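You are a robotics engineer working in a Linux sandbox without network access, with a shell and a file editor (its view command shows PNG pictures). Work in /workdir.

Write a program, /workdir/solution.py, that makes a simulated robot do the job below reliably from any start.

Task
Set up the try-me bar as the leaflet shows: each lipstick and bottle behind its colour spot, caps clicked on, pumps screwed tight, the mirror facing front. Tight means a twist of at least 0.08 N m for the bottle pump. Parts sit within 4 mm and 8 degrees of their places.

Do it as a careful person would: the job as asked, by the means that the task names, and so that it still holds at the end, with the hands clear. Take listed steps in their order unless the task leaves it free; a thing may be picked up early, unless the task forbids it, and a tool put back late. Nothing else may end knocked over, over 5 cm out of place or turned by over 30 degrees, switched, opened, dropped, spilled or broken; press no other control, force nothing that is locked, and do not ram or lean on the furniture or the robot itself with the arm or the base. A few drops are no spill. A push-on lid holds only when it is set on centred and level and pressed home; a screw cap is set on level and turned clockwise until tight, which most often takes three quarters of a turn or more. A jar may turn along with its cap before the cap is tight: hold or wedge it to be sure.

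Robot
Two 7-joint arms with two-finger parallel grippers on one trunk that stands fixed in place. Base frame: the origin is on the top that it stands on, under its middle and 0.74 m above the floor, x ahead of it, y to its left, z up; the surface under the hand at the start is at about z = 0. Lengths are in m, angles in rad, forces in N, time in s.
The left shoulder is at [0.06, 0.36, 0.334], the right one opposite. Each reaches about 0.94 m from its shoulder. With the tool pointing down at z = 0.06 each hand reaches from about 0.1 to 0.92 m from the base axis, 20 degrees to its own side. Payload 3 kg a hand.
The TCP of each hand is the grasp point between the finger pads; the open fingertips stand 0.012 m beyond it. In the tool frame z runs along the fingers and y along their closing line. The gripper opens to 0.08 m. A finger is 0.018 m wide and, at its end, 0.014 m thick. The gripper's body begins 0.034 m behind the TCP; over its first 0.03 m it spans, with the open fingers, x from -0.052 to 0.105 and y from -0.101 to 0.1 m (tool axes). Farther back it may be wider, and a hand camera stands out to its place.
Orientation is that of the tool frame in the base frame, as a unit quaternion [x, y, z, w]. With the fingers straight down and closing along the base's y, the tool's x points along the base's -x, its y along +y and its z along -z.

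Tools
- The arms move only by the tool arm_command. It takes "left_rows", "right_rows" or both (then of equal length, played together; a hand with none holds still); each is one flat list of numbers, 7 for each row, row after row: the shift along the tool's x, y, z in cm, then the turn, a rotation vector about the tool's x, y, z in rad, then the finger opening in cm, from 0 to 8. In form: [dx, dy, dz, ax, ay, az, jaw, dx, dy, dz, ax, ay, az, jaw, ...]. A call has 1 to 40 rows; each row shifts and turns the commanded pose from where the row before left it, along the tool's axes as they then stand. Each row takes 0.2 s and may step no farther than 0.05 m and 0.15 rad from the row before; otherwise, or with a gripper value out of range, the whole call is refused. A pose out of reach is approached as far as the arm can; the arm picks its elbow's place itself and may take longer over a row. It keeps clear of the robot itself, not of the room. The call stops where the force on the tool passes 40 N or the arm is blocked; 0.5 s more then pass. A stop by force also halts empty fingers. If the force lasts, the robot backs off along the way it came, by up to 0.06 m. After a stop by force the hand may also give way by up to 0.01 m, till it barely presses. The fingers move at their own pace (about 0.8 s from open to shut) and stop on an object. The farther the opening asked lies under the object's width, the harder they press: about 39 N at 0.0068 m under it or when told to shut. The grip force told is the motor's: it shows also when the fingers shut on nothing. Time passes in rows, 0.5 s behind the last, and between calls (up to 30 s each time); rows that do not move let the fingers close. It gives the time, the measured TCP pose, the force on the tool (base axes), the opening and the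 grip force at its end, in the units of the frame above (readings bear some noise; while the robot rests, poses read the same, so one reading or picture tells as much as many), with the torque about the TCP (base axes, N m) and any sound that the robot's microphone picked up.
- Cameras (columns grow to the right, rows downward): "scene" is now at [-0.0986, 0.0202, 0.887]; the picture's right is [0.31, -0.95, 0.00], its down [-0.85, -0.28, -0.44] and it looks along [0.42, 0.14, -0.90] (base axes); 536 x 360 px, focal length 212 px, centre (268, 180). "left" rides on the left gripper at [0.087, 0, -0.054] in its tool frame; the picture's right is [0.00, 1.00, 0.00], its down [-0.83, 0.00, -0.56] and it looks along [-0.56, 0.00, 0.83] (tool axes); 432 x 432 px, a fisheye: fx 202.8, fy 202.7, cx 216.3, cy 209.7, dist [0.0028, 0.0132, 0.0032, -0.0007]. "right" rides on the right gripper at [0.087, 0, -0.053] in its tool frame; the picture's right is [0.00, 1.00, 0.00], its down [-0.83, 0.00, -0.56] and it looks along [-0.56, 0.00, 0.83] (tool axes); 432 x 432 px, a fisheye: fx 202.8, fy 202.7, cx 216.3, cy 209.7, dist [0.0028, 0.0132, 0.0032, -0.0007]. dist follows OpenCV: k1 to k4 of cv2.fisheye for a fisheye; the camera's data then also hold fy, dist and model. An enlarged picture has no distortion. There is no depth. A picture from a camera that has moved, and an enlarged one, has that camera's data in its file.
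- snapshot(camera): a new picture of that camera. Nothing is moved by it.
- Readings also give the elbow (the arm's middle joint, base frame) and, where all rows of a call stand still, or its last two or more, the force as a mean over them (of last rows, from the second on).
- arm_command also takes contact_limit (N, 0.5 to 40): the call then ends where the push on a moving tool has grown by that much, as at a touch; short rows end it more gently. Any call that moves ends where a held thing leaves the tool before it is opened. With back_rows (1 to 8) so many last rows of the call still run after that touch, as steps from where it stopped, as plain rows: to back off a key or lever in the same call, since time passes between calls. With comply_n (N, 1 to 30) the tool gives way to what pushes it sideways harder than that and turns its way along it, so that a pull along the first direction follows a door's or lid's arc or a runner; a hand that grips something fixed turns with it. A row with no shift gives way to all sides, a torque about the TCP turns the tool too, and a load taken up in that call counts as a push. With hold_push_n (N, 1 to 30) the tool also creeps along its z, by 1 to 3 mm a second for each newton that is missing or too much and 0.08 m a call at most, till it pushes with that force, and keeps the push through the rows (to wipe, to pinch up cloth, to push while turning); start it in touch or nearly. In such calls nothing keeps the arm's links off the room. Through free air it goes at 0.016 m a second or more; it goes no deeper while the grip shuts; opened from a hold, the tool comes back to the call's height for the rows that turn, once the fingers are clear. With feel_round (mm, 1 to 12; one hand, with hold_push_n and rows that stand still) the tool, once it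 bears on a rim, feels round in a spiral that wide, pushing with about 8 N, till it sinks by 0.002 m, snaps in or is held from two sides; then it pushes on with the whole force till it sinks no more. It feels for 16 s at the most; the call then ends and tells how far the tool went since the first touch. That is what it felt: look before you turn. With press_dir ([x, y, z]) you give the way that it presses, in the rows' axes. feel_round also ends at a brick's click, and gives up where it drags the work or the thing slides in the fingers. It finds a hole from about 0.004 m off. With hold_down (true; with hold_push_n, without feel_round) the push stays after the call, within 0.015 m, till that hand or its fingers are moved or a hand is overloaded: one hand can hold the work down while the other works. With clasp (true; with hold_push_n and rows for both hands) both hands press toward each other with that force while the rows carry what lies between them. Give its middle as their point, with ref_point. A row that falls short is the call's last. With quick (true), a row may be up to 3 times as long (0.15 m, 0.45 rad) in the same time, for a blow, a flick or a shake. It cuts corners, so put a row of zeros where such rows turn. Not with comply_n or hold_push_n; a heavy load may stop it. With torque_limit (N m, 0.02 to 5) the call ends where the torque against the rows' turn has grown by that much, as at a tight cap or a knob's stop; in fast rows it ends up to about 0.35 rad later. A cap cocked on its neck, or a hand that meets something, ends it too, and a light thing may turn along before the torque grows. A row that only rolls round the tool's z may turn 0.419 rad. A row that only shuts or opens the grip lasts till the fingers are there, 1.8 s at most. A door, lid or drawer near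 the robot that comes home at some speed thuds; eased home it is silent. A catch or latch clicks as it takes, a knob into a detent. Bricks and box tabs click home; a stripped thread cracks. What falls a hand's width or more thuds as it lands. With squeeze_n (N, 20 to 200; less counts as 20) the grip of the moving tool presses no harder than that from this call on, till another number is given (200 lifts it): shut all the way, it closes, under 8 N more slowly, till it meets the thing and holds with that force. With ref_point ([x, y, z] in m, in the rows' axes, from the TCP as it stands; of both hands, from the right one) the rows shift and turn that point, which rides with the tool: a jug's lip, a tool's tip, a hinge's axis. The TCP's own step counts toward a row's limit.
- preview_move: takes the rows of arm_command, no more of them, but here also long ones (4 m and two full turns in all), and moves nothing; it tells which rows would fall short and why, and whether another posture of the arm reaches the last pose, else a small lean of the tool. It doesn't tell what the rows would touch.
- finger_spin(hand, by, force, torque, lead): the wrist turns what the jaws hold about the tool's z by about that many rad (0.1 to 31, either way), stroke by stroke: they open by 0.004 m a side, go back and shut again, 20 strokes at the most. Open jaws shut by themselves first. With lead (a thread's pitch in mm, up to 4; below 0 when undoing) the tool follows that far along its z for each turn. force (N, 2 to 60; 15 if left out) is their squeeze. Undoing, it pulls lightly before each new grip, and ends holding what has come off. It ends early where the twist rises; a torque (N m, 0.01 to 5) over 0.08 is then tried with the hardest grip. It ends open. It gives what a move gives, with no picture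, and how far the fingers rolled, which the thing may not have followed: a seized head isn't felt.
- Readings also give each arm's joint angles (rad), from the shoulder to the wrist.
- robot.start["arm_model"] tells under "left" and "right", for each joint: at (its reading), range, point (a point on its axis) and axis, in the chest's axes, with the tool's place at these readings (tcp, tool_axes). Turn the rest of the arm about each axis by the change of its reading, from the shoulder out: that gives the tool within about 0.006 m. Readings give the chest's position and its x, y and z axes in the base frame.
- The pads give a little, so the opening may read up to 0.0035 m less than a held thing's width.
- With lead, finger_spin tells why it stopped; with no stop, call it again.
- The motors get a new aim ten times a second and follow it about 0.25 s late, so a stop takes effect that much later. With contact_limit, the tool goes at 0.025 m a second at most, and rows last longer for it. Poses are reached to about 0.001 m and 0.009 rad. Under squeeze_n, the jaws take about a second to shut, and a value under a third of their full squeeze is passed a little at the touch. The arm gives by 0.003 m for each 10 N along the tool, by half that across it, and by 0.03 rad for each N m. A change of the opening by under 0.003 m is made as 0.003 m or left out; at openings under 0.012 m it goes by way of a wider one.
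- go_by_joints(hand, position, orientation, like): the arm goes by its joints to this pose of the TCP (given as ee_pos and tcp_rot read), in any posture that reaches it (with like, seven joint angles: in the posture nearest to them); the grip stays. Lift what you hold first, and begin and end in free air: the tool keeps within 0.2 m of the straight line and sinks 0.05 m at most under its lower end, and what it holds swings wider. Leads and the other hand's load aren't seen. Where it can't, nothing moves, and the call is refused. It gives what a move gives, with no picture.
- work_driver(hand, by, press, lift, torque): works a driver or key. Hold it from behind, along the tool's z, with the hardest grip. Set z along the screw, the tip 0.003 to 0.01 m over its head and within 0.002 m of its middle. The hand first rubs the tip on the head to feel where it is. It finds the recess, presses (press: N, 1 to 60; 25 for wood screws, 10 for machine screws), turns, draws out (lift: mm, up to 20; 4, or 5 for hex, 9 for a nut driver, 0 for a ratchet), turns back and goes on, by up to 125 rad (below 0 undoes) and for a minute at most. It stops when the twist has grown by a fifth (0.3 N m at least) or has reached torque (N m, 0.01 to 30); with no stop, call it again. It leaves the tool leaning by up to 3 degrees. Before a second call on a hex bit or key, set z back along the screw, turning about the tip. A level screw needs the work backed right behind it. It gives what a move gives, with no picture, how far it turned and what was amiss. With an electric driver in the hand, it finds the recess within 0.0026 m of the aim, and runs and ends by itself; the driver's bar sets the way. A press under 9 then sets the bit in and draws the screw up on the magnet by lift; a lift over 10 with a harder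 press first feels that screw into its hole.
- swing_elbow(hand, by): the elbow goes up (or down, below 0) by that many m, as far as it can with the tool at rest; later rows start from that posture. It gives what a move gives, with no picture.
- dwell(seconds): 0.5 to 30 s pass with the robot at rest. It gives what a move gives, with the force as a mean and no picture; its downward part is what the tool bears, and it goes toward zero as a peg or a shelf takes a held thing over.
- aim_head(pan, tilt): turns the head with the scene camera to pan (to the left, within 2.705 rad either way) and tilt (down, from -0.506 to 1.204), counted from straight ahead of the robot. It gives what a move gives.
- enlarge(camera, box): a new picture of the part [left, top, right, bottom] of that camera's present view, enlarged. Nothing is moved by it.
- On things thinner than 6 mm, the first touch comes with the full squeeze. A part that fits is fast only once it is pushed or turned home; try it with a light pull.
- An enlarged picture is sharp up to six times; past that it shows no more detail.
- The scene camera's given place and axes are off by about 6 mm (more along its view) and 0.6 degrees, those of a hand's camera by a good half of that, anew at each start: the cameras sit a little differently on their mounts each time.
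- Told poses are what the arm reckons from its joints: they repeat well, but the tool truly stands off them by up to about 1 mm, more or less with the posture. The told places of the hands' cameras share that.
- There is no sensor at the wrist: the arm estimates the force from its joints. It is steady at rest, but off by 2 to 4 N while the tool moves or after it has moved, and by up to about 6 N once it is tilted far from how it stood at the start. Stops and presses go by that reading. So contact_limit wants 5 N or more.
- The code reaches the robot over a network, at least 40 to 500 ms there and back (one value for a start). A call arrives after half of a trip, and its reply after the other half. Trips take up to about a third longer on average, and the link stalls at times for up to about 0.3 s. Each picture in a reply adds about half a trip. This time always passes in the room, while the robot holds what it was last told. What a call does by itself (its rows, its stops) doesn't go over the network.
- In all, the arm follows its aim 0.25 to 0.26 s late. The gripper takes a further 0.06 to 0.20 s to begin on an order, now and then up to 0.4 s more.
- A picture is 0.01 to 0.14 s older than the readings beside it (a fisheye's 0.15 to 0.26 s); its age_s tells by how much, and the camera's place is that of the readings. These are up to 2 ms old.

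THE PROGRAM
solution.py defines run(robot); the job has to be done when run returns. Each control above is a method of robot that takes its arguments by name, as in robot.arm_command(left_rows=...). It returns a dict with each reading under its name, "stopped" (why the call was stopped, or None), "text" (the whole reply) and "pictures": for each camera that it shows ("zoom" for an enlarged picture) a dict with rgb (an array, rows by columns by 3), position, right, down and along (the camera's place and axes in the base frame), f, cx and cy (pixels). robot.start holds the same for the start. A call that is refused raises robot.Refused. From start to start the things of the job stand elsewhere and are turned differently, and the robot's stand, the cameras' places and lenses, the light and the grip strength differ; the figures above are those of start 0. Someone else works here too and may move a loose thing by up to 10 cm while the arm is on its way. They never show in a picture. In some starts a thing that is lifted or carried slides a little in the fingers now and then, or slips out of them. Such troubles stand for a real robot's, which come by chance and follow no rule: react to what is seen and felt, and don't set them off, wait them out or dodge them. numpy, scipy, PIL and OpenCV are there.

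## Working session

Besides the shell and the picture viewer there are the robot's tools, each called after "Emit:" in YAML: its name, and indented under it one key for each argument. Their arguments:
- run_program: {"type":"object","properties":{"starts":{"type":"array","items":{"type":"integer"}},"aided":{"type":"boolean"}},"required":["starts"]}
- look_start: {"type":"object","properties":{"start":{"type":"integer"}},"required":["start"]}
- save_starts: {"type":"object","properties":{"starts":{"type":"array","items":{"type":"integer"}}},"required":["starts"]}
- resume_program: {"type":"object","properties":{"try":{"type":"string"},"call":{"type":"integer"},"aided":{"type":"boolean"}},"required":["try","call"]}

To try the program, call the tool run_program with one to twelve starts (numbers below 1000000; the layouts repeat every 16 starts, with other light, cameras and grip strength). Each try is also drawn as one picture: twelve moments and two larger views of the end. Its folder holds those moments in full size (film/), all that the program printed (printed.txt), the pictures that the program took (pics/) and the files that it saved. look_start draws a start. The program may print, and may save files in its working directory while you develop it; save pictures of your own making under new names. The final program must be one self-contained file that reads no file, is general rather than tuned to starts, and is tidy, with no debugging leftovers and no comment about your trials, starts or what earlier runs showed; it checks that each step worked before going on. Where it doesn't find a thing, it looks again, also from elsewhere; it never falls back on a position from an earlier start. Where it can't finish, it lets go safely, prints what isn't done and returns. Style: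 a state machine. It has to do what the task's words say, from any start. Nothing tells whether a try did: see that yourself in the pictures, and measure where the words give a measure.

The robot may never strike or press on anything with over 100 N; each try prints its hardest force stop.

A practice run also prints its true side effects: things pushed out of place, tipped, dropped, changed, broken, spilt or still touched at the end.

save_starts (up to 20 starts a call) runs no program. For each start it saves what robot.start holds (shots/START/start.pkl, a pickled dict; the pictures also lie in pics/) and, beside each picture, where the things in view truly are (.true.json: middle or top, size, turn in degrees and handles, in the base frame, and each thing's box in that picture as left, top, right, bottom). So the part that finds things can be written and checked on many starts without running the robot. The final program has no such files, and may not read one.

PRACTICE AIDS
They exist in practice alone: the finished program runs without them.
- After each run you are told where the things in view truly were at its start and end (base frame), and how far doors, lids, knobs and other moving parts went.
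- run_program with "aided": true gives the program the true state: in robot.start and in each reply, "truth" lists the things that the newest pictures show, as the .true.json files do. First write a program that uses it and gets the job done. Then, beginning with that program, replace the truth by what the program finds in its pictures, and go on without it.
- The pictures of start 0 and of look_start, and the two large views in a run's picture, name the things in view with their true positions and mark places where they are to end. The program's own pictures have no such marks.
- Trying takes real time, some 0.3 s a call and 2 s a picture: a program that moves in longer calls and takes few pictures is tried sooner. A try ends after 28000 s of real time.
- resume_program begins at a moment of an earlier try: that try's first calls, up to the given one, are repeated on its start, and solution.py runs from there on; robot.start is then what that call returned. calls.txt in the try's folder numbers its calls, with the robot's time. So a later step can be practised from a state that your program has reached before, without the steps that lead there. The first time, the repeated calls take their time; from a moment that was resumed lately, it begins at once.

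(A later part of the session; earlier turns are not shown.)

```bash
cd /workdir; cat src/p5*.py
```

```text
# ---------------------------------------------------------------- finding things

CELL = 5 * MM
TABLE_TOP = np.dstack(np.meshgrid(np.arange(0.06, 0.72, CELL), np.arange(-0.58, 0.62, CELL), 0.0))
WHOLE_TOP = np.dstack(np.meshgrid(np.arange(-0.06, 0.72, CELL), np.arange(-0.58, 0.62, CELL), 0.0))
ROOM = TABLE_TOP[:, :, None] + np.outer(np.arange(12, 130, 15), (0, 0, MM))
NEARBY = np.array(list(itertools.product(np.arange(-4, 5) * 2.5 * MM, repeat=3)))
ALIKE_AGAIN, ALIKE, ALIKE_FALLEN, ALIKE_PERHAPS, ALIKE_STILL = 0.52, 0.42, 0.36, 0.28, 0.12


def peaks(response, apart, floor, most):
    """The rows and the columns of the highest local maxima."""
    rows, columns = np.nonzero((response >= cv2.dilate(response, disc(apart))) & (response > floor))
    order = np.argsort(-response[rows, columns])[:most]
    return rows[order], columns[order]


def find_bar(view):
    """The bar's pose, from its pattern of bright spots on black, or None."""
    cell, low, high = 2 * MM, TABLE_TOP[0, 0], TABLE_TOP[-1, -1]
    grid = np.dstack(np.meshgrid(np.arange(low[0], high[0], cell), np.arange(low[1], high[1], cell), BAR_TOP * MM))
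    plan = sample(view.tone, view.project(grid)).max(-1)
    spotty = (cv2.erode(plan, disc(3)) - cv2.dilate(plan, disc(8) - np.pad(disc(7), 1))).clip(0)
    near_spot = np.minimum(cv2.dilate(spotty, disc(2)), 0.3)
    best, most = None, 1.3
    for a, b in itertools.permutations(grid[peaks(blurred(spotty, 1.5), 5, 0.02, 40)][:, :2], 2):
        if abs(norm(b - a) - norm(SPOT_PLACES[3] - SPOT_PLACES[0])) < 10 * MM:
            T = upright(*(a + b) / 2, yaw=np.arctan2(*(b - a)[::-1])) @ upright(y=-SPOT_PLACES[0, 1])
            score = sample(near_spot, (apply(T, SPOT_PLACES) - low)[:, :2] / cell).sum()
            if score > most:
                best, most = T, score
    return None if best is None else fit_resting([view], BAR.shape, best, 4 * MM)


def find_leaflet(view):
    guesses = [upright(0.5, 0, 0, yaw * DEG) @ LEAFLET.stance for yaw in range(-114, -65, 2)]
    T = search_edges([view], LEAFLET.shape, guesses, spread_over(0.3, 6 * MM, (0.6, 0, 0)), 3 * MM)
    return fit_edges([view], LEAFLET.shape, T, reaches=(6, 4, 2))


def find_wall(view, leaflet):
    """The pose of the wall, from its foot line; if that does not show, it may be right behind the leaflet."""
    nearest, view = upright(LEAFLET.shape.around(leaflet, 0)[:, 0].max()), view.behind([(LEAFLET.shape, leaflet)])
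    T = search_edges([view], WALL, [nearest], np.outer(np.arange(-5, 100), (2 * MM, 0, 0)), 2 * MM)
    T = fit_edges([view], WALL, T, (1, 0, 0, 0, 0, 1), (4, 3))
    return T @ upright(-6 * MM) if outline_share([view], WALL, T) > 0.5 else nearest


def spots_seen(view, bar, reach):
    """The bar's spots that the view shows clearly: the place of each on the bar, and its pixel."""
    bar = fit_resting([view], BAR.shape, bar, 2 * reach)
    for spot in (Shape([spot], period=0) for spot in SPOTS):
        T = fit_resting([view], spot, bar, reach)
        if outline_share([view], spot, T) > 0.55:
            yield spot.middle, view.project(apply(T, spot.middle))


def calibrate(camera, views, bar, doubt):
    """Mends the camera, and its views, from the bar's spots. Returns the bar's pose, which may be off by doubt."""
    def bar_at(x):
        return bar @ upright(x[6], x[7], 0, x[8])

    def misses(x):
        for view in views:
            view.camera = view.told @ pose(x[:3], x[3:6])
        off = [(view.project(apply(bar_at(x), spot)) - pixel) * view.pixel(apply(bar, spot)) / (0.3 * MM)
               for view, spot, pixel in sights]
        return np.concatenate([x[:3] / (6 * MM), x[3:6] / (0.6 * DEG), x[6:] / doubt, *off])

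    best = np.zeros(9)
    for reach in (15 * MM, 6 * MM, 3 * MM):
        sights = [(view, *sight) for view in views for sight in spots_seen(view, bar_at(best), reach)]
        best = least_squares(misses, best, x_scale=MM, loss="soft_l1", f_scale=reach / MM).x
        met = (norm(misses(best)[9:].reshape(-1, 2)) < 3).sum()
    if met < 3.5 * len(views):
        raise Setback(f"the {camera.name} camera does not show the bar well enough")
    colours = np.concatenate([view.rgb[::4, ::4].reshape(-1, 3) for view in views])
    camera.mend = pose(best[:3], best[3:6])
    camera.white[:] = np.median(colours[colours.sum(1) > np.median(colours.sum(1))], 0)
    return bar_at(best)


def spot_order(views, bar, kinds, spots):
    """The kinds in the order of the spots that have their colours."""
    spots = apply(bar, spots)
    matches = [sum(kind.paint.matches(view, spots) * view.shows(spots) for view in views) for kind in kinds]
    return [kinds[k] for k in linear_sum_assignment(np.log(np.transpose(matches) + 1e-9), maximize=True)[1]]


def painted_places(views, kind):
    """The places on the table over which the views agree that this kind's paint shows."""
    levels, paint, most = np.linspace(*kind.painted, 4) * MM + kind.stance[2, 3], kind.paint, 40
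    found, count = np.zeros((2, *TABLE_TOP.shape[:2]))
    for view, level in itertools.product(views, levels):
        framed = view.frames(TABLE_TOP + (0, 0, level))
        found[framed] += paint.matches(view, TABLE_TOP[framed] + (0, 0, level))
        count += framed
    return TABLE_TOP[peaks(blurred(found / (count + len(levels) / 2), 1), 5, 0.06, most)]


def likeness(views, kind, T):
    """How well the views bear out that a thing of this kind has about the pose T, from 0 to 1."""
    share = np.mean([outline_share([view], kind.shape, fit_edges([view], kind.shape, T, reaches=(2, 1)))
                     for view in views])
    if kind.paint is None:
        return share
    axis = apply(T, np.outer(np.linspace(*kind.painted, 12), (0, 0, MM)))
    faces = [axis + 0.35 * kind.width * unit(np.cross(np.cross(T[:3, 2], view.eye - axis), T[:3, 2])) for view in views]
    return share * np.sqrt(0.1 + 1.8 * np.mean([kind.paint.matches(*pair) for pair in zip(views, faces)]))


def right_way_round(views, T, before, bias=1.0):
    """Of the four poses in which the mirror fills the same room as in the pose T, the one that puts its glass
    where the views show it; in doubt, the one that is turned least from the pose before."""
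    def score(T):
        total = bias * np.sum(T[:3, :3] * before[:3, :3]) / 4
        for view in views:
            behind = unit(view.eye - (T @ middle)[:3, 3]) @ T[:3, 1]
            face = apply(T @ upright(y=np.copysign(MIRROR.width / 2, behind)), MIRROR_FACE)
            pink = (behind > 0) | (MIRROR_GLASS.distance(MIRROR_FACE) > 5 * MM)
            total += behind ** 2 * view.shows(face) * (2 * pink - 1) @ (MIRROR.badge.matches(view, face) - 0.5)
        return total

    middle = pose(MIRROR.shape.middle)
    return max([T, *(T @ middle @ pose(turn=np.pi * axis) @ inverse(middle) for axis in np.eye(3))], key=score)


def fit_held_edge_on(view, T):
    """The pose of the held mirror in a view in which only its corners tell where it is in its plane."""
    T = fit_edges([view], MIRROR.shape, T, (0, 1, 0, 0, 0, 0), (1.5, 1))
    shifts = spread_over(8 * MM, 0.5 * MM, T[:3, 0], T[:3, 2]) - (0, 0, 7.5 * MM)
    cornered = search_edges([view], MIRROR_CORNERS, [T], shifts, 0.5 * MM)
    slid = (T - cornered)[2, 3]
    T = fit_edges([view], MIRROR.shape, raised(cornered, slid * (slid < 2 * MM)), (0, 1, 0, 1, 0, 1), FINE)
    return fit_edges([view], MIRROR_FOOT, T, (1, 0, 0, 0, 0, 0), (2.5, 1))


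@functools.lru_cache
def attitudes(kind):
    """The ways in which a fallen thing may be turned, as poses that put its first badged point at the origin."""
    rolls = np.arange(0, max(kind.shape.period - DEG, DEG), (15 if kind is MIRROR else 30) * DEG)
    leans = np.arange(0, 136 if kind in BOTTLES else 181, 15) * DEG
    return [upright(yaw=yaw) @ pose(turn=(lean, 0, 0)) @ upright(yaw=roll) @ pose(-kind.badged[0])
            for lean, roll in itertools.product(leans, rolls)
            for yaw in np.linspace(0, 2 * np.pi, max(round(28 * np.sin(lean)), 1), endpoint=False)]


def fallen_guesses(views, kind, room, votes, lead):
    """The likeliest poses of a thing whose badge shows near the lead, going by the votes over the room."""
    shape, cell = kind.shape, room[1, 0, 0, 0] - room[0, 0, 0, 0]
    stride = round(norm(shape.high - shape.low) / (25 * cell))
    votes = ndimage.maximum_filter(votes, 3 if stride > 1 else 1)
    near = norm(room - lead) < max(np.ptp(kind.badged, axis=0)) + 25 * MM
    near &= ndimage.maximum_filter(votes, 9) > 0.5 * votes[near].max()
    anchors = room[::stride, ::stride, ::stride][near[::stride, ::stride, ::stride]]
    shares, guesses = [], []
    for T in attitudes(kind):
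        cells = np.int32((apply(T, kind.badged) + anchors[:, None] - room[0, 0, 0]) / cell + 0.5)
        foot = anchors[:, 2] + apply(T, shape.skin(6 * MM))[:, 2].min()
        share = votes[tuple(cells.clip(0, np.array(votes.shape) - 1).T)].mean(0)
        shares.append(share * (foot > -stride * cell) * (foot < 62 * MM))
    least = 0.7 * np.max(shares, initial=0)
    for T, share in zip(attitudes(kind), shares):
        best = [k for k in np.argsort(-share)[:400] if share[k] > least]
        if best:
            scores = edge_scores(views, shape, pose(anchors[best[0]]) @ T, anchors[best] - anchors[best[0]],
                                 max(stride * cell / 2, 1.2 * MM)) * np.sqrt(share[best])
            guesses.append((scores.max(), pose(anchors[best][scores.argmax()]) @ T))
    return [T for _, T in sorted(guesses, key=lambda guess: -guess[0])[:16]]


def settled(shape, T):
    """The pose T, made level if it nearly is, and put down on the table, the rest or the bar if it is near one."""
    steepest = max(np.concatenate([T[:3, :3].T, -T[:3, :3].T]), key=lambda axis: axis[2])
    if steepest[2] > np.cos(4 * DEG):
        middle = pose(apply(T, shape.middle))
        T = middle @ pose(turn=np.cross(steepest, (0, 0, 1))) @ inverse(middle) @ T
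    foot = apply(T, shape.skin(2 * MM))[:, 2].min()
    levels = 0, MIRROR.stance[2, 3] * shape.wobbles(T), REST.shape.high[2], BAR.shape.high[2]
    rise = min((level - foot for level in levels), key=abs)
    return raised(T, rise) if abs(rise) < 5 * MM else T


def fit_fallen(views, kind, T, before):
    """Fits a thing that had the pose before, and may now lie any way. Returns its likeness and its pose."""
    def share(T):
        return np.mean([outline_share([view], shape, T) for view in views])

    shape = kind.shape
    T = search_edges(views, shape, [T], NEARBY, 1.5 * MM)
    for k, reach in enumerate(np.geomspace(norm(shape.high - shape.low) / (16 * MM), 0.6, 8)):
        T = fit_edges(views, shape, T, (1, 1, 1, 1, 1, shape.period > 0), [reach], T @ pose(shape.middle))
        if kind is MIRROR and k % 3 == 1:
            T = right_way_round(views, T, before)
    if shape.period == 0:
        T = T @ upright(yaw=np.arctan2(T[2, 1], T[2, 0]))
    level = fit_edges(views, shape, settled(shape, T), reaches=(4, 2.5, *FINE) if kind is MIRROR else FINE)
    if share(level) > share(T) - 0.05 or np.abs(apply(level - T, shape.corners)[:, 2]).max() < 2.5 * MM:
        T = level
    badge = np.mean([kind.badge.matches(view, apply(T, kind.badged)) for view in views])
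    alike = share(T) * np.sqrt(min(1.5 * badge, 0.7 + 0.4 * badge))
    if lean_of(T) < 4 * DEG:
        alike = max(alike, likeness(views, kind, T) * ALIKE_FALLEN / ALIKE_AGAIN)
    return alike * (apply(T, shape.skin(2 * MM))[:, 2].min() > -4 * MM), T


@dataclass(eq=False)
class Thing:
    """A thing on the table. While it is lost or in a hand, its pose is None and trace is its last pose.

    moves counts how often it was moved aside, misses how often it was sought in vain.
    """
    kind: Kind
    pose: np.ndarray = None
    trace: np.ndarray = None
    moves: int = 0
    misses: int = 0

    def lose(self):
        if self.pose is not None:
            self.pose, self.trace = None, self.pose

    @property
    def fallen(self):
        erect = lean_of(self.pose) < (10 if self.kind.shape.slotted else 7) * DEG
        return not erect or abs(self.pose[2, 3] - self.kind.stance[2, 3]) > 5 * MM


class Table:
    """What is known to be where, and the room that other, unknown things take up."""

    def __init__(self):
        self.things = [Thing(kind) for kind in (BAR, LEAFLET, *BOTTLES[::-1], *LIPSTICKS, HOLDER, PUMP, PUMP,
                                                MIRROR, REST, POT, CAP, CAP, CAP, CAP)]
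        self.bar, self.leaflet = self.things[:2]
        self.cluttered, self.clutter = None, np.zeros((0, 3))

    def known(self, kind):
        return [thing for thing in self.things if thing.kind is kind and thing.pose is not None]

    def lost(self, kind):
        return [thing for thing in self.things if thing.kind is kind and thing.pose is None]

    def screens(self, *but):
        return [(thing.kind.shape, thing.pose) for thing in self.things if thing.pose is not None and thing not in but]

    def fits(self, thing, T):
        """Whether the other things leave room for this thing's middle in the pose T."""
        shape = thing.kind.shape
        core = apply(T, shape.solids[0].middle)
        return all(other.distance(apply(inverse(at), core)) > 0.6 * shape.solids[0].half.min()
                   for other, at in self.screens(thing)) or thing.kind in (MIRROR, REST)

    def showing(self, views, thing, T):
        """The sharpest few views that would show most of the thing in the pose T."""
        shape = thing.kind.shape.solids[0]
        body = apply(T, corners_of(shape.middle - 0.7 * shape.half, shape.middle + 0.9 * shape.half))
        views = [view.behind(self.screens(thing)) for view in views
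                 if view.frames(body).all() and view.pixel(body[0]) < 1.7 * MM]
        views = sorted((view for view in views if view.shows(body).sum() >= 4), key=lambda view: view.pixel(body[0]))
        return views[:3]

    def measure(self, views, thing, T, reach, turns=(0,)):
        """Looks for the thing near the pose T. Returns its likeness (None if hidden) and its pose."""
        views = self.showing(views, thing, T)
        if not views:
            return None, T
        T = fit_resting(views, thing.kind.shape, T, reach, turns)
        seen = right_way_round(views, T, T) if thing.kind is MIRROR else T
        if seen[2, 2] < 0 and thing.trace is not None:
            return 0, T
        if seen[:3, 1] @ T[:3, 1] < 0:
            T = fit_resting(views, MIRROR.shape, upright(*T[:2, 3], 0, yaw_of(T) + np.pi) @ MIRROR.stance, 10 * MM)
        return likeness(views, thing.kind, T), T

    def share_seen(self, views, thing, T):
        """How much of the thing's outline the sharpest few views show near the pose T, the right way round."""
        shape, screens = thing.kind.shape, self.screens(thing)
        views = [view.behind(screens) for view in views if view.frames(apply(T, shape.corners)).mean() > 0.7]
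        views = [view for view in views if len(view.outline(shape, T)[0]) > 25]
        views.sort(key=lambda view: view.pixel(T[:3, 3]))
        if views and thing.kind is MIRROR:
            leaning = fit_resting(views[:3], shape, T, MM)
            if right_way_round(views, leaning, T, bias=2.5) is not leaning:
                return 0
        return np.mean([outline_share([view], shape, fit_resting([view], shape, T, MM)) for view in views[:3]] or 0)

    def strange_room(self, views):
        """For each place and level, the share of the views that show something unknown there."""
        votes = np.zeros((*ROOM.shape[:-1], 2))
        for view in views:
            framed = view.frames(ROOM)
            votes[framed] += sample(view.behind(self.screens()).strange(), view.project(ROOM[framed]))
        return votes[..., 1] / (votes[..., 0] + 0.15)

    def guesses(self, views, thing):
        """Poses near which a lost thing may stand, likeliest first, each with a reach and turns to search."""
        kind, turns = thing.kind, np.arange(0, thing.kind.shape.period + DEG, 8 * DEG)
        if kind.paint is None and thing.trace is not None:
            yield thing.trace, 0.11, turns
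        if kind is PUMP:
            for holder, seat in itertools.product(self.known(HOLDER), PUMP_SEATS):
                yield holder.pose @ upright(seat) @ kind.stance, 5 * MM, turns
        elif kind is HOLDER:
            for place in painted_places(views, PUMP):
                yield pose(place), 44 * MM, turns
        elif kind is MIRROR:
            for place in painted_places(views, kind):
                T = pose(place) @ kind.stance
                near = [view for view in views if view.shows(apply(T, MIRROR_IN_REST.corners)).mean() > 0.6]
                yield fit_resting(near[:4], MIRROR_IN_REST, T, 48 * MM, np.arange(0, 360, 8) * DEG), 5 * MM, [0]
        elif kind is REST:
            for mirror in self.known(MIRROR):
                yield upright(*mirror.pose[:2, 3], 0, yaw_of(mirror.pose)), 5 * MM, [0]
        elif kind is CAP:
            filled = self.strange_room(views)[..., :3].mean(-1)
            for place in TABLE_TOP[peaks(blurred(filled, 1.4) - blurred(filled, 4), 4, 0.1, 40)]:
                yield pose(place), 14 * MM, turns
        else:
            for place in painted_places(views, kind):
                yield pose(place), 14 * MM, turns

    def search(self, views):
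        """Looks all over the views for lost things that stand upright; a doubtful find is only a trace."""
        for kind in dict.fromkeys(thing.kind for thing in self.things[2:] if thing.pose is None):
            lost = self.lost(kind)
            finds = (self.measure(views, lost[0], *guess) for guess in self.guesses(views, lost[0])
                     if self.fits(lost[0], guess[0]))
            finds = list(itertools.islice((find for find in finds if find[0] is not None), 2 + 3 * len(lost)))
            for alike, T in sorted(finds, key=lambda find: -find[0]):
                if lost and alike > ALIKE_PERHAPS and self.fits(lost[0], T):
                    thing = lost.pop()
                    thing.pose = T
                    if alike < (ALIKE if thing.trace is None or kind.badge is None else ALIKE_AGAIN):
                        thing.lose()

    def badge_votes(self, views, kind, points):
        """For each point, how well the views agree that this kind's badge shows there, on no known thing."""
        coloured = [*self.screens(self.bar, *self.known(REST), *self.known(HOLDER)), (Shape(SPOTS), self.bar.pose)]
        found, count = np.zeros((2, *points.shape[:-1]), np.float32)
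        for view in views:
            framed = view.frames(points)
            unexplained = sample(view.behind(coloured).unexplained(), view.project(points[framed]))
            found[framed] += unexplained * kind.badge.matches(view, points[framed])
            count[framed] += unexplained
        return (found - 0.5).clip(0) / (count + 0.5)

    def leads(self, views, thing):
        """The few points where a lost thing is likeliest to be."""
        room = WHOLE_TOP[:, :, None] + on_axis(*range(4, 85, 6))
        votes = ndimage.gaussian_filter(self.badge_votes(views, thing.kind, room), 0.7)
        traces = [] if thing.trace is None else [apply(thing.trace, thing.kind.shape.middle)]
        for trace in traces:
            votes /= 1 + (norm((room - trace)[..., :2]) / 0.3) ** 2
        rows, columns = peaks(votes.max(-1), 10, 0.02, 3)
        return [*room[rows, columns, votes[rows, columns].argmax(-1)], *traces]

    def clear_share(self, thing, T):
        """The share of the thing's surface that would lie outside of the other things in the pose T."""
        skin = apply(T, thing.kind.shape.skin(6 * MM))
        clear = [shape.distance(apply(inverse(at), skin)) > -3 * MM for shape, at in self.screens(thing)]
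        return np.all(clear, 0).mean()

    def identify(self, views, thing, lead):
        """The likeness and the pose of a lost thing, whichever way it lies, from close views of the lead."""
        kind, half = thing.kind, norm(thing.kind.shape.high - thing.kind.shape.low)
        cell = max(half / 42, 2 * MM)
        ticks = [np.arange(low, high, cell) for low, high in zip((*lead[:2] - half, 0), (*lead[:2] + half, 0.14))]
        room = np.stack(np.meshgrid(*ticks, indexing="ij"), -1)
        votes, views = self.badge_votes(views, kind, room), [view.behind(self.screens()) for view in views]
        before = np.eye(4) if thing.trace is None else thing.trace
        finds = [fit_fallen(views, kind, T, before) for T in fallen_guesses(views, kind, room, votes, lead)]
        return max(((alike * self.clear_share(thing, T), T) for alike, T in finds),
                   key=lambda find: find[0], default=(0, None))

    def review(self, views, things, least):
        """Loses those of the things that the views should show, but show with less than this likeness."""
        for thing in things:
            showing = self.showing(views, thing, thing.pose)
            if showing and likeness(showing, thing.kind, thing.pose) < least:
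                thing.lose()

    def review_bar(self, views):
        """Finds the bar again if it has moved."""
        poses = itertools.chain([self.bar.pose], map(find_bar, views[::-1]))
        seen = (T for T in poses if T is not None and self.share_seen(views, self.bar, T) > 0.5)
        self.bar.pose = next(seen, self.bar.pose)

    def map_clutter(self, views):
        """Notes the room that bulky unknown things take up, less what has become known since."""
        if self.cluttered is None:
            self.cluttered = np.minimum.accumulate(self.strange_room(views) > 0.6, -1)
        filled = ndimage.binary_opening(self.cluttered, np.ones((4, 4, 1)))
        for shape, T in self.screens():
            filled[filled] = shape.distance(apply(inverse(T), ROOM[filled])) > 25 * MM
        bulky = ndimage.binary_opening(filled, np.ones((7, 7, 1)))
        self.cluttered = ndimage.binary_propagation(bulky, mask=filled)
        self.clutter = ROOM[self.cluttered] + (0, 0, 15 * MM)
```

```bash
cd /workdir; cat src/p6*.py
```

```text
# ---------------------------------------------------------------- planning

TILTS = np.array([0, 12, -12, 24, 36, 48]) * DEG
SIDE_TILTS = np.outer((1, -1), (34, 42, 50, 58, 74, 90, 106, 122, 138)).ravel() * DEG
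DRAG_TILTS = np.array([0, 15, -15, 30, -30, 45, -45]) * DEG
ACROSS = upright(yaw=np.pi / 2)
JAW_SLACK, NEARLY_SHUT = 10 * MM, 1 * MM
SHORTEST_DRAG, SHORT_DRAG, LONGEST_DRAG = 8 * MM, 40 * MM, 240 * MM
STROKE = 1.0
STOP_COST, OUT_OF_REACH = 6, 60
WORK_AREA = Block(396, 1076, -100, 100, x=375, y=15)


@dataclass(eq=False)
class Place:
    """Where a thing belongs. seat is its pose in the bar's frame. Counted from there, it enters at the
    height entry, has to be well centred at the height rim, and rests at the height loose till it is
    fastened to the thing in the place on."""
    kind: Kind
    seat: np.ndarray
    entry: float
    rim: float
    loose: float = 0.0
    on: "Place" = None
    thing: Thing = None
    done: bool = False
    setbacks: int = 0

    @property
    def name(self):
        return f"{self.kind.name} of the {self.on.name}" if self.on else self.kind.name


ASIDE = Place(None, None, 10 * MM, 16 * MM)
IN_REST = Place(None, None, 18 * MM, 18 * MM)
DRAGGED = Place(None, None, 0, 0)


def leaflet_steps(views, bar):
    """The places of the bar, step by step in the leaflet's order."""
    def pocket(kind, x, y, floor):
        depth = (BAR_TOP - floor) * MM
        return Place(kind, upright(x * MM, y * MM, floor * MM), depth, depth)

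    bottles = [pocket(kind, x, 40, 10)
               for kind, x in zip(spot_order(views, bar, BOTTLES, SPOT_PLACES[4:]), BOTTLE_COLUMNS)]
    lipsticks = [pocket(kind, x, -28, 16)
                 for kind, x in zip(spot_order(views, bar, LIPSTICKS, SPOT_PLACES[:4]), LIPSTICK_COLUMNS)]
    pumps = [Place(PUMP, raised(bottle.seat, 62 * MM), 59 * MM, 11.3 * MM, 6 * MM, bottle) for bottle in bottles]
    caps = [Place(CAP, raised(lipstick.seat, 36 * MM), 35 * MM, 15 * MM, on=lipstick) for lipstick in lipsticks]
    return [bottles, pumps, [pocket(POT, 112, 40, 12)], [pocket(MIRROR, 36, 52, 10)], lipsticks, caps]


class Relief:
    """How high the given points stand over each place of the table, with wider and wider margins."""

    CELL, LOW, SIZE = 2 * MM, np.array([-0.1, -0.8]), np.array([500, 800])
    ASIDE = np.array([2, 4, 6, 10, 16, 24]) * MM
    ABOVE = np.array([1, 2, 3, 6, 12, 20]) * MM
    COSTS = np.array([np.inf, 12, 6, 3, 2, 1])

    def __init__(self, points):
        layers = [np.zeros(self.SIZE, np.float32)]
        np.maximum.at(layers[0], self.cells(points), np.float32(points[:, 2]))
        for more in np.diff(self.ASIDE, prepend=0):
            layers.append(cv2.dilate(layers[-1], disc(round(more / self.CELL))))
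        self.layers = np.dstack(layers[1:])

    def cells(self, points):
        return tuple(np.int32((points[:, :2] - self.LOW) / self.CELL).clip(0, self.SIZE - 1).T)

    def sunk(self, points):
        """For each margin aside, how far the points reach under the relief."""
        return (self.layers[self.cells(points)] - points[:, 2:]).max(0, initial=-1)

    def rise(self, points):
        """How far the points have to rise to be well clear."""
        return max(self.sunk(points)[-1], 45 * MM - points[:, 2].min()) + self.ABOVE[-1]

    def crowding(self, T, opening):
        """A cost for the hand in the pose T that grows as it nears things; infinite where it would touch."""
        skin = hand_shape(round(opening / MM)).skin(8 * MM)
        points, tips = apply(T, skin), skin[:, 2] > 0
        near = (self.sunk(points[tips]) > -MM) | (self.sunk(points[~tips]) > -self.ABOVE)
        return self.COSTS[near].sum()

    def free_spots(self):
        """Places within easy reach that have much free table round them, well apart from each other."""
        places = TABLE_TOP[WORK_AREA.distance(TABLE_TOP) < -20 * MM]
        room = self.CELL * ndimage.distance_transform_edt(self.layers[..., 0] == 0)[self.cells(places)]
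        while room.max() > 40 * MM:
            yield places[room.argmax()]
            room *= norm(places - places[room.argmax()]) > 0.13

    def blinds(self, T, point):
        """Whether something hides the point from the camera of a hand in the pose T."""
        return self.sunk(np.linspace((T @ CAMERA_MOUNT)[:3, 3], point, 30)[:-9])[0] > 0


def strain(arm, T):
    """A cost for the pose T, or for each of many, that grows towards the arm's limits; infinite beyond them."""
    distance, bearing, twist = arm.posture(T)
    lean, cant = np.arccos(-T[..., 2, 2].clip(-1, 1)), np.abs(T[..., 2, 1])
    outward = np.arcsin((T[..., 0, 2] * np.cos(bearing) + T[..., 1, 2] * np.sin(bearing)).clip(-1, 1))
    nearest = np.maximum(WRIST_NEAREST - WRIST_ASIDE * (1 - np.cos(outward)), 0.11 + 0.55 * outward)
    spare = np.min([distance - nearest, (WRIST_FARTHEST - distance) / 5, (WRIST_TWIST - np.abs(twist)) / 10], 0)
    across = (-arm.sign * bearing - 1 + 1.2 * (lean - 0.5).clip(0)).clip(0)
    cost = 1.5 * np.exp(-spare / 0.025) + (6 + 30 * (lean - 0.5).clip(0)) * across + 10 * np.maximum(lean - 0.85, cant)
    for D, doubt in arm.doubts:
        cost += doubt * np.exp(-(((T - D)[..., :3, :] / (0.6, 0.6, 0.6, 25 * MM)) ** 2).sum((-2, -1)))
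    beyond = (spare < 0) | (arm.wall_room(T) < 0) | (lean > 62 * DEG) | (cant > 0.45) | (cost > 0.7 * OUT_OF_REACH)
    return np.where(beyond, np.inf, cost)


def side_holds(kind):
    """The ways to hold a thing from the side: the tool's point and tilt, and a cost. The fingertips reach
    well past its axis, or only so far that they stay clear of what it lies on."""
    for (rank, height), tilt in itertools.product(enumerate(kind.waists), SIDE_TILTS):
        tips = 12 * MM * abs(np.sin(tilt)) + 9 * MM * abs(np.cos(tilt))
        deep, shallow = (min(kind.width / 2 - clear * MM, tips) for clear in (1.5, 3))
        for past in {deep, 8 * MM if kind is MIRROR else shallow}:
            point = ACROSS @ upright(np.sign(tilt) * (tips - past), z=height * MM)
            yield point, tilt, 16 + 2 * rank + 0.5 * abs(past / MM - 8)
        if kind is MIRROR:
            yield upright(np.sign(tilt) * 22 * MM, z=height * MM), tilt, 14 + 2 * rank


@functools.lru_cache
def holds(kind, fallen=False):
    """The ways to hold a thing of this kind: the tool's pose in the thing's frame, each with a cost."""
    ways = [(upright(z=height * MM), tilt, rank + 1.5 * rank ** 2 + 8 * abs(tilt))
            for rank, height in enumerate(kind.grips) for tilt in TILTS]
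    ways += [(ACROSS @ point, tilt, cost + 8) for point, tilt, cost in ways if kind is MIRROR]
    ways += side_holds(kind) if fallen else []
    hand, found = hand_shape(round(WIDE_OPEN / MM)), []
    for (point, tilt, cost), side in itertools.product(ways, (0, np.pi) if kind is MIRROR else (0,)):
        hold = upright(yaw=side) @ point @ DOWN @ pose(turn=(0, tilt, 0))
        if hand.distance(apply(inverse(hold), kind.shape.skin(2 * MM))).min() > 1.5 * MM:
            found.append((hold, cost + (tilt < 0)))
    return found


def span(kind, hold):
    """The width of the thing between the fingers."""
    return 2 * kind.shape.high[0] if kind is MIRROR and abs(hold[0, 1]) > 0.5 else kind.width


@functools.lru_cache
def spins(kind):
    """The turns about its own axis that make no difference to a thing of this kind."""
    step = 2 * np.pi if kind is MIRROR else kind.shape.period or 15 * DEG
    return np.array([upright(yaw=yaw) for yaw in np.arange(0, 2 * np.pi - DEG, step)])


@dataclass
class Plan:
    """How a thing gets to the pose goal of a place; hold is the tool's pose in the thing's frame.
    With no goal, the thing is fastened where it is."""
    cost: float
    arm: Arm
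    thing: Thing
    hold: np.ndarray
    place: Place
    goal: np.ndarray = None
    tries: int = 0

    @property
    def width(self):
        return span(self.thing.kind, self.hold)

    @property
    def opening(self):
        return NEARLY_SHUT if self.place is DRAGGED else min(self.width + JAW_SLACK, WIDE_OPEN)


def lying_poses(thing, spot):
    """The poses in which a thing may be laid down on this spot, with the same side up as now."""
    shape, roll = thing.kind.shape, np.arctan2(*thing.pose[2, :2])
    lying = pose(turn=(np.pi / 2, 0, 0)) @ upright(yaw=roll - wrapped(roll, np.pi / 2)) @ pose(-shape.middle)
    lying = raised(lying, -shape.around(lying, 0)[:, 2].min())
    return [upright(*spot, yaw * DEG) @ lying for yaw in range(0, 360, 30)]


def rolled(thing, shift):
    """The part of the shift that a lying thing goes by rolling; fingertips on top of it go that much farther."""
    across = unit(np.cross((0, 0, 1), thing.pose[:3, 2]))
    return (thing.kind.shape.period == 0) * (shift @ across) * across


def touches(thing):
    """The ways to set the shut fingertips on top of a lying thing: the tool's pose, the corners of what bears on
    the thing (from their middle), and a cost."""
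    body, hand = thing.kind.shape.solids[0], hand_shape(round(NEARLY_SHUT / MM)).skin(4 * MM)
    own, fingers = Relief(apply(thing.pose, thing.kind.shape.skin(1.5 * MM))), hand[hand[:, 2] > -30 * MM]
    for along, yaw, tilt in itertools.product((0, -0.5, 0.5), np.arange(0, 360, 15) * DEG, DRAG_TILTS):
        turn, edge = upright(yaw=yaw) @ DOWN @ pose(turn=(0, tilt, 0)), np.sign(tilt)
        T = pose(apply(thing.pose, body.middle + (0, 0, along * body.half[2]))) @ turn @ pose(FINGERTIPS * (edge, 0, -1))
        sole = FINGERTIPS * (edge == 0, 1, 0)
        yield (raised(T, own.sunk(apply(T, fingers))[0]), apply(turn, corners_of(-sole, sole)),
               10 * abs(tilt) + 6 * abs(along))


class Planner:
    """Plans what the arms can do with a thing, among the others that the relief shows."""

    def __init__(self, arms, relief, thing):
        self.arms, self.relief, self.thing = arms, relief, thing
        self.spins, self.holds, self.costs = spins(thing.kind), holds(thing.kind, thing.fallen), {}
        self.from_above = [abs(hold[2, 2]) < 0.3 for hold, _ in self.holds]

    def hand_costs(self, poses, opening):
        """The cost of having the hand in each of the poses, for each arm."""
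        costs = np.array([strain(arm, poses) for arm in self.arms])
        for k in np.flatnonzero(costs.min(0) < np.inf):
            crowding = self.relief.crowding(poses[k], opening)
            blind = crowding < np.inf and self.relief.blinds(poses[k], poses[k, :3, 3] - (0, 0, 24 * MM))
            costs[:, k] += crowding + 3 * blind
        for arm, k in np.argwhere((costs < np.inf) & (poses[:, 2, 2] > -0.99)):
            if self.relief.sunk(self.arms[arm].underside(poses[k]))[-1] > -5 * MM:
                costs[arm, k] = np.inf
        return costs

    def grasp_costs(self, T):
        """The cost of having the open hand round the thing in the pose T, for each arm, hold and spin."""
        if T.tobytes() not in self.costs:
            self.costs[T.tobytes()] = np.stack(
                [awkward / 2 + self.hand_costs(T @ self.spins @ hold, span(self.thing.kind, hold) + JAW_SLACK)
                 for hold, awkward in self.holds], 1)
        return self.costs[T.tobytes()]

    def carries(self, *stages):
        """The plans to bring the thing on by way of one stop, a place and a pose, of each stage. Each plan is for
        the first move and bears the cost of all. At the last stop the camera is best kept in front."""
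        taking, onward = self.grasp_costs(self.thing.pose), None
        if taking.min() == np.inf or not all(stages):
            return []
        for stage in stages[::-1]:
            giving = np.array([self.grasp_costs(raised(T, place.loose)) for place, T in stage])
            if onward is None:
                giving += [2 * (1 + (self.spins @ hold)[:, 1, 0]) for hold, _ in self.holds]
            else:
                giving += STOP_COST + (giving + onward).min((1, 2, 3), keepdims=True)
            onward = giving.min((0, 3), keepdims=True)
        costs, plans = taking.min(-1) + giving.min(-1), []
        for stop, arm, way in np.argwhere(costs < np.inf):
            (place, goal), (hold, _) = stages[0][stop], self.holds[way]
            taken, given = self.spins[[taking[arm, way].argmin(), giving[stop, arm, way].argmin()]]
            plans.append(Plan(costs[stop, arm, way], self.arms[arm], self.thing, taken @ hold, place,
                              goal @ given @ inverse(taken)))
        return plans

    def beds(self, *more):
        """The stops at which the thing can be laid down: on the free spots of the table, and on these."""
        skin = self.thing.kind.shape.skin(6 * MM)
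        return [(ASIDE, T) for spot in (*self.relief.free_spots(), *more) for T in lying_poses(self.thing, spot)
                if self.relief.sunk(apply(T, skin))[-2] < 2 * MM]

    def clear_runs(self, way):
        """The distances that the lying thing can go this way and then be taken from above, each after its cost."""
        shape, T, relief = self.thing.kind.shape, self.thing.pose, self.relief
        skin, under = apply(T, shape.skin(4 * MM)) + (0, 0, MM), apply(T, [shape.solids[0].middle])
        under[0, 2] = skin[:, 2].min() - 5 * MM
        skin = skin[relief.layers[relief.cells(skin)][:, 2] < skin[:, 2]]
        for distance in np.arange(SHORTEST_DRAG, LONGEST_DRAG, SHORTEST_DRAG):
            if not len(skin) or relief.sunk(skin + distance * way)[0] > 0 or relief.sunk(under + distance * way)[0] < 0:
                break
            if WORK_AREA.distance(under + distance * way) <= max(WORK_AREA.distance(under), 0):
                grasp = self.grasp_costs(pose(distance * way) @ T)[:, self.from_above].min()
                yield grasp + distance / SHORTEST_DRAG, distance

    def drags(self):
        """The plans to bring a lying thing that the fingers cannot get round to free ground, or nearer to it."""
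        thing, T = self.thing, self.thing.pose
        if np.sin(lean_of(T)) < 0.5 or self.grasp_costs(T)[:, self.from_above].min() < np.inf:
            return
        starts = [start for start in touches(thing) if self.hand_costs(start[0][None], NEARLY_SHUT).min() < np.inf]
        for angle in range(0, 360, 15) if starts else ():
            way = apply(upright(yaw=angle * DEG), unit(T[:3, 2] * (1, 1, 0)))
            roll, (cost, distance) = rolled(thing, way), min(self.clear_runs(way), default=(np.inf, 0))
            for touch, sole, awkward in starts if cost < np.inf else ():
                longest = min(distance, 0.7 * np.ptp(sole @ roll) / (roll @ roll) if norm(roll) > 0.01 else np.inf)
                for part in {longest, min(longest, SHORT_DRAG)} if longest >= SHORTEST_DRAG else ():
                    ends = pose(-part * roll / 2) @ touch, pose(part * (way + roll / 2)) @ touch
                    costs = self.hand_costs(np.linspace(*ends, int(gap(*ends) / (12 * MM)) + 2), NEARLY_SHUT).max(1)
                    costs += cost + awkward + STOP_COST * distance / part
                    yield from (Plan(total, arm, thing, inverse(T) @ ends[0], DRAGGED, pose(part * way) @ T)
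                                for arm, total in zip(self.arms, costs) if total < np.inf)

    def fastenings(self, place):
        """The plans to grip the thing, which sits loose in this place, with room for the strokes."""
        (hold, _), thing = self.holds[0], self.thing
        sweep = np.array([upright(yaw=-share * STROKE) @ hold for share in np.linspace(-0.2, 1.6, 7)])
        for spin in self.spins:
            costs = self.hand_costs(thing.pose @ spin @ sweep, place.kind.width + JAW_SLACK).mean(1)
            yield from (Plan(cost, arm, thing, spin @ hold, place)
                        for arm, cost in zip(self.arms, costs) if cost < np.inf)
```

```bash
cd /workdir; sed -n 1,300p src/p7*.py
```

```text
# ---------------------------------------------------------------- the job

BAR_VANTAGES = ((0.04, 0.08, 0.27, 30), (0.02, -0.06, 0.21, 0), (0, 0.07, 0.2, -90),
                (0.02, -0.1, 0.29, -90), (-0.02, 0, 0.23, -150))
VANTAGES = (((0.21, 0.08), (0.3, 0.08, -80)), ((0.52, 0.17), (0.42, 0.14, 0)), ((0.38, 0.42), (0.42, 0.3, 70)),
            ((0.38, 0.42), (0.55, 0.29, 105)), ((0.36, 0.22), (0.42, 0.34, -100)), ((0.38, 0.42), (0.48, 0.6, -91)))
NUDGES = np.array([(0, 0), (1.2, 0), (-1.2, 0), (0.5, 1.1), (-0.5, -1.1), (0.7, -1.1), (-0.7, 1.1),
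                   (2.2, 0.5), (-2.2, -0.5), (2.2, -0.7), (-2.2, 0.7)]) * MM
OVER_GRIP, HOVER = 45 * MM, 4 * MM
NEWLY_SEATED, STILL_SEATED, LIPSTICK_STILL_SEATED = 0.52, 0.41, 0.35
EASY = 16
MOVES_PER_THING, MISSES_PER_THING, SETBACKS_PER_PLACE, SETBACKS_IN_ALL = 10, 6, 9, 30

State = enum.Enum("State", "CALIBRATE SURVEY EXAMINE CHOOSE PREPARE APPROACH TOUCH DRAG REACH GRIP CARRY SET_DOWN "
                           "SEAT CLICK SCREW RELEASE INSPECT RECOVER VERIFY FINISH END")


def patch(x, y, half):
    return corners_of((x - half, y - half, 0), (x + half, y + half, 0.06))


def vantage(arm, T):
    """A pose within easy reach in which the hand points down from about the upright pose T."""
    return arm.within_reach(upright(np.clip(T[0, 3], 0.22, 0.55), *T[1:3, 3], yaw_of(T)) @ DOWN)


def overlook(T):
    return raised(T, 0.28 - T[2, 3])


class Job:
    """The state machine: each state is the method of its name, which returns the next state.

    views are those of the last survey; in_hand is the pose of the carried thing in the tool's frame.
    """

    def __init__(self, robot):
        self.rig, self.table = Rig(robot), Table()
        self.steps, self.views = [], []
        self.plan = self.in_hand = None
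        self.surveys = self.setbacks = 0

    def run(self):
        state = State.CALIBRATE
        while state is not State.END:
            try:
                state = getattr(self, state.name.lower())()
            except (Setback, self.rig.robot.Refused) as setback:
                print(f"{state.name.lower()}: {setback}")
                self.setbacks += 1
                state = State.END if state is State.FINISH else State.RECOVER
        undone = [place.name for place in self.places if not place.done] if self.steps else ["everything"]
        print("Not done: " + ", ".join(undone) if undone else "The try-me bar is set up.")

    # ---- states

    def calibrate(self):
        """Finds the bar, mends the three cameras on its spots and reads the spots' colours."""
        self.find_backdrop()
        bar = self.table.bar.pose = self.seek_bar()
        views = []
        for arm in self.rig.arms:
            views += self.bar_views(arm, BAR_VANTAGES)
            bar = calibrate(arm.camera, views[-len(BAR_VANTAGES):], bar, 0.05)
        self.make_way()
        views.append(self.rig.look(BAR.shape.around(bar, 20 * MM)))
        self.table.bar.pose = calibrate(self.rig.camera, views[-1:], bar, 1e-5)
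        self.steps = leaflet_steps(views, bar)
        return State.SURVEY

    def survey(self):
        """Looks over the whole table, each time from other sides, for what has moved or is lost."""
        views = self.views = list(self.hand_views())
        self.find_backdrop()
        views.append(self.rig.look(*(corners_of((x, y, 0), (x + 0.22, y + 0.4, 0.04))
                                     for x in (0.09, 0.29, 0.49) for y in (-0.53, -0.15, 0.23))))
        self.table.review_bar(views)
        self.table.review(views, self.loose_things(), ALIKE_PERHAPS)
        self.review_places(views, [place for place in self.places if place.thing])
        self.table.search(views)
        self.review_places(views, [place for place in self.places if not place.thing])
        self.table.map_clutter(views)
        return State.EXAMINE

    def examine(self):
        """Looks from close by wherever the survey hints at a thing that is still lost, as it may lie there."""
        lost = [thing for thing in self.table.things if thing.pose is None and thing.kind.badge]
        for thing in (thing for thing in lost if thing.misses < MISSES_PER_THING):
            if not any(self.look_round(thing, lead) for lead in self.table.leads(self.views, thing)):
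                thing.misses += 1
        self.table.map_clutter(self.views)
        for thing in lost:
            if thing.pose is None and thing.misses < MISSES_PER_THING / 2:
                raise Setback(f"the {thing.kind.name} is not in sight")
        return State.CHOOSE

    def choose(self):
        """Plans the next move of the first step that is still open."""
        self.plan = None
        for step in self.steps:
            places = [place for place in step if not place.done and place.setbacks < SETBACKS_PER_PLACE
                      and (place.on is None or place.on.done)]
            if places:
                plans = next(filter(None, self.options(places)), None)
                if plans:
                    self.plan = min(plans, key=lambda plan: plan.cost)
                    return State.PREPARE
                for place in places:
                    place.setbacks += 3
                self.table.cluttered = None
                raise Setback(f"the {places[0].kind.name} is not in sight, or not in reach")
        return State.VERIFY

    def prepare(self):
        """Brings the arm into play and makes sure that it can go all the way."""
        plan, arm = self.plan, self.plan.arm
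        ends = [T @ plan.hold for T in (plan.thing.pose, plan.goal) if T is not None]
        self.make_way(arm)
        arm.swing(np.mean([arm.posture(T)[1] for T in ends]))
        there = [*self.way(arm, arm.aim, overlook(ends[0]), None, 0.2), *steps_between(overlook(ends[0]), ends[0], 0.1)]
        onward = self.way(arm, ends[0], ends[-1], (plan.thing.kind.shape, inverse(plan.hold)), 0.2)
        if arm.reaches(there + onward):
            return State.APPROACH
        arm.doubts.append((ends[-1] if arm.reaches(there) else ends[0], OUT_OF_REACH))
        return State.CHOOSE

    def approach(self):
        """Goes over the thing and makes sure that it and its neighbours are still there."""
        arm, thing, hold = self.plan.arm, self.plan.thing, self.plan.hold
        arm.jaw = self.plan.opening
        self.travel(arm, overlook(thing.pose @ hold))
        near = [other for other in self.loose_things() if gap(other.pose, thing.pose) < 0.2 and not other.fallen]
        self.table.review([arm.look(patch(*thing.pose[:2, 3], 0.11))], near, ALIKE_STILL)
        for other in near:
            if other.pose is None:
                raise Setback(f"the {other.kind.name} is no longer where it was")
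        return State.TOUCH if self.plan.place is DRAGGED else State.REACH

    def touch(self):
        """Sets the fingertips lightly on a lying thing."""
        if abs(self.plan.arm.sink_to(self.centre()[2, 3], 8 * MM)) > 6 * MM:
            raise Setback(f"the fingertips did not meet the {self.plan.thing.kind.name}")
        return State.DRAG

    def drag(self):
        """Draws a lying thing along under the fingertips, towards free ground."""
        arm, thing = self.plan.arm, self.plan.thing
        shift = (self.plan.goal - thing.pose)[:3, 3]
        goal = pose(shift + rolled(thing, shift)) @ arm.aim
        poses = [arm.aim] * 3 + steps_between(arm.aim, goal, max(2.5 * MM, gap(arm.aim, goal) / 35))
        arm.play(poses, hold_push_n=7, press_dir=(-goal[2, :3]).tolist())
        arm.move(raised(arm.aim, 60 * MM))
        return State.INSPECT

    def reach(self):
        """Centres the fingers over the thing and lowers them beside it."""
        arm, thing, goal = self.plan.arm, self.plan.thing, self.centre()
        if arm.sink_to(goal[2, 3] + 2 * MM * thing.fallen) > 2.5 * MM:
            raise Setback(f"the hand met something beside the {thing.kind.name}")
        arm.settle(goal)
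        return State.SCREW if self.plan.goal is None and thing.kind is PUMP else State.GRIP

    def grip(self):
        """Shuts the fingers on the thing and sees how it sits between them."""
        arm, thing, shape = self.plan.arm, self.plan.thing, self.plan.thing.kind.shape
        self.rig.heard = ""
        arm.grip(0, thing.kind.squeeze)
        if abs(arm.opening - self.plan.width) > 4 * MM:
            raise Setback(f"the fingers did not close on the {thing.kind.name}")
        if self.plan.goal is None:
            return State.CLICK
        self.in_hand = inverse(self.plan.hold)
        T = arm.tool @ self.in_hand
        T = raised(T, thing.pose[2, 3] - T[2, 3])
        view = arm.look(shape.around(T, 12 * MM)).behind(self.table.screens(thing))
        T = search_edges([view], shape, [T], spread_over(3.2 * MM, 0.8 * MM), 0.4 * MM)
        thing.pose = fit_edges([view], shape, T, (1, 1, 0, 0, 0, 0))
        self.in_hand = inverse(arm.tool) @ thing.pose
        thing.lose()
        return State.CARRY

    def carry(self):
        """Brings the thing over its place."""
        plan = self.plan
        self.travel(plan.arm, raised(plan.goal, plan.place.entry + 20 * MM) @ inverse(self.in_hand))
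        return State.SET_DOWN if plan.place is ASIDE else State.SEAT

    def set_down(self):
        """Lowers the thing till the table bears it."""
        if self.plan.arm.sink_to((self.plan.goal @ inverse(self.in_hand))[2, 3], 6 * MM) > ASIDE.rim:
            raise Setback(f"the {self.plan.thing.kind.name} meets something above the table")
        return State.RELEASE

    def seat(self):
        """Lines the thing up with its place by sight, then tries round about till it goes all the way down."""
        arm, place = self.plan.arm, self.plan.place
        in_hand = self.measure_load()
        goal = self.measure_goal() @ inverse(in_hand)
        arm.move(raised(goal, place.entry + HOVER))
        if arm.sink_to(goal[2, 3] + place.rim + HOVER) < HOVER:
            for nudge in NUDGES * (1.8 if self.plan.tries % 2 and not place.on else 1):
                shift = apply(upright(yaw=yaw_of(goal)), (*nudge, place.rim + HOVER))
                arm.settle(pose(shift) @ goal, in_hand[:3, 3])
                if arm.sink_to(goal[2, 3] + place.loose, 5 * MM) < 0.6 * (place.rim - place.loose):
                    return State.CLICK if place.kind is CAP else State.RELEASE
        raise Setback(f"the {self.plan.thing.kind.name} does not go down into its place")

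    def click(self):
        """Presses the cap till it snaps home; one that stays silent a second time was home already."""
        for force in (14, 19, 25):
            if "snap" not in self.rig.heard:
                self.plan.arm.feel_down(12 * MM, force)
        if "snap" in self.rig.heard or self.plan.goal is None:
            self.join(self.plan.thing, self.plan.place)
        return State.RELEASE

    def screw(self):
        """Turns the pump, stroke by stroke, till it is tight."""
        arm, start = self.plan.arm, self.plan.arm.aim
        for _ in range(24):
            reply = self.rig.act("finger_spin", hand=arm.side, by=STROKE, force=20, torque=0.13, lead=3)
            arm.aim = arm.tool
            if reply["stopped"]:
                break
            arm.move(raised(start, arm.tool[2, 3] - start[2, 3]))
        if "torque asked for" not in str(reply["stopped"]):
            raise Setback("the pump did not get tight")
        self.plan.place.done = True
        return State.RELEASE

    def release(self):
        """Opens the fingers as wide as there is room, so that the thing clings to neither, and lifts them off it."""
        arm, relief = self.plan.arm, self.relief(self.plan.thing)
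        openings = (self.plan.opening + more * MM for more in (14, 10, 6, 0))
        arm.grip(min(openings, key=lambda opening: max(relief.crowding(arm.aim, opening), 6)))
        arm.move(drawn_up(arm.aim, 60 * MM))
        return State.INSPECT

    def inspect(self):
        """Makes sure that the thing has stayed where it was put."""
        arm, thing, place, self.in_hand = self.plan.arm, self.plan.thing, self.plan.place, None
        if place in self.places:
            place.thing = thing
            self.review_places([arm.look(thing.kind.shape.around(self.seat_of(place), 15 * MM))], [place])
            if place.thing is None or (self.plan.goal is None and not place.done):
                raise Setback(f"the {thing.kind.name} is off its place")
            return State.CHOOSE
        thing.pose = self.plan.goal
        thing.moves += 1
        if place is ASIDE and not thing.fallen:
            self.look_closely(arm, thing)
        elif not self.look_round(thing, apply(thing.pose, thing.kind.shape.middle)):
            raise Setback(f"the {thing.kind.name} is not where it was put")
        for own in self.places:
            if own.kind is thing.kind:
                own.setbacks = min(own.setbacks, SETBACKS_PER_PLACE // 2)
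        return State.CHOOSE

    def recover(self):
        """With the thing still in the hand, tries once more, then puts it back; else lets go and takes stock."""
        plan, self.plan = self.plan, None
        in_hand, self.in_hand = self.in_hand, None
        if plan:
            arm = plan.arm
            plan.tries += 1
            plan.place.setbacks += 1
            if in_hand is not None:
                arm.grip(0, plan.thing.kind.squeeze)
            if in_hand is not None and arm.holding:
                arm.doubts.append((plan.goal @ plan.hold, 8))
                if plan.tries == 2:
                    from_rest = plan.thing.kind.shape.wobbles(plan.thing.trace) and self.table.known(REST)
                    plan.place, plan.goal = IN_REST if from_rest else ASIDE, plan.thing.trace
                if plan.tries < 5:
                    self.plan, self.in_hand = plan, in_hand
                    return State.CARRY
                arm.sink_to(0)
            elif plan.thing.pose is not None:
                arm.doubts.append((plan.thing.pose @ plan.hold, 8))
            if arm.jaw == 0:
                arm.grip(arm.opening + JAW_SLACK)
            arm.move(raised(arm.aim, max(0.2 - arm.aim[2, 3], 0)))
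            arm.grip(WIDE_OPEN)
        if self.setbacks > SETBACKS_IN_ALL:
            return State.FINISH
        return State.SURVEY if self.steps else State.CALIBRATE

    def verify(self):
        """Makes sure that all that was done still holds."""
        done = [place for place in self.places if place.done]
        views = self.bar_views(min(self.rig.arms, key=lambda arm: arm.sign * arm.aim[1, 3]), BAR_VANTAGES[::3], 0.1)
        self.make_way()
        views.append(self.rig.look(BAR.shape.around(raised(self.table.bar.pose, 50 * MM), 55 * MM)))
        self.table.review_bar(views)
        self.review_places(views, done)
        for place in done:
            if not place.done:
                place.setbacks += 3
```

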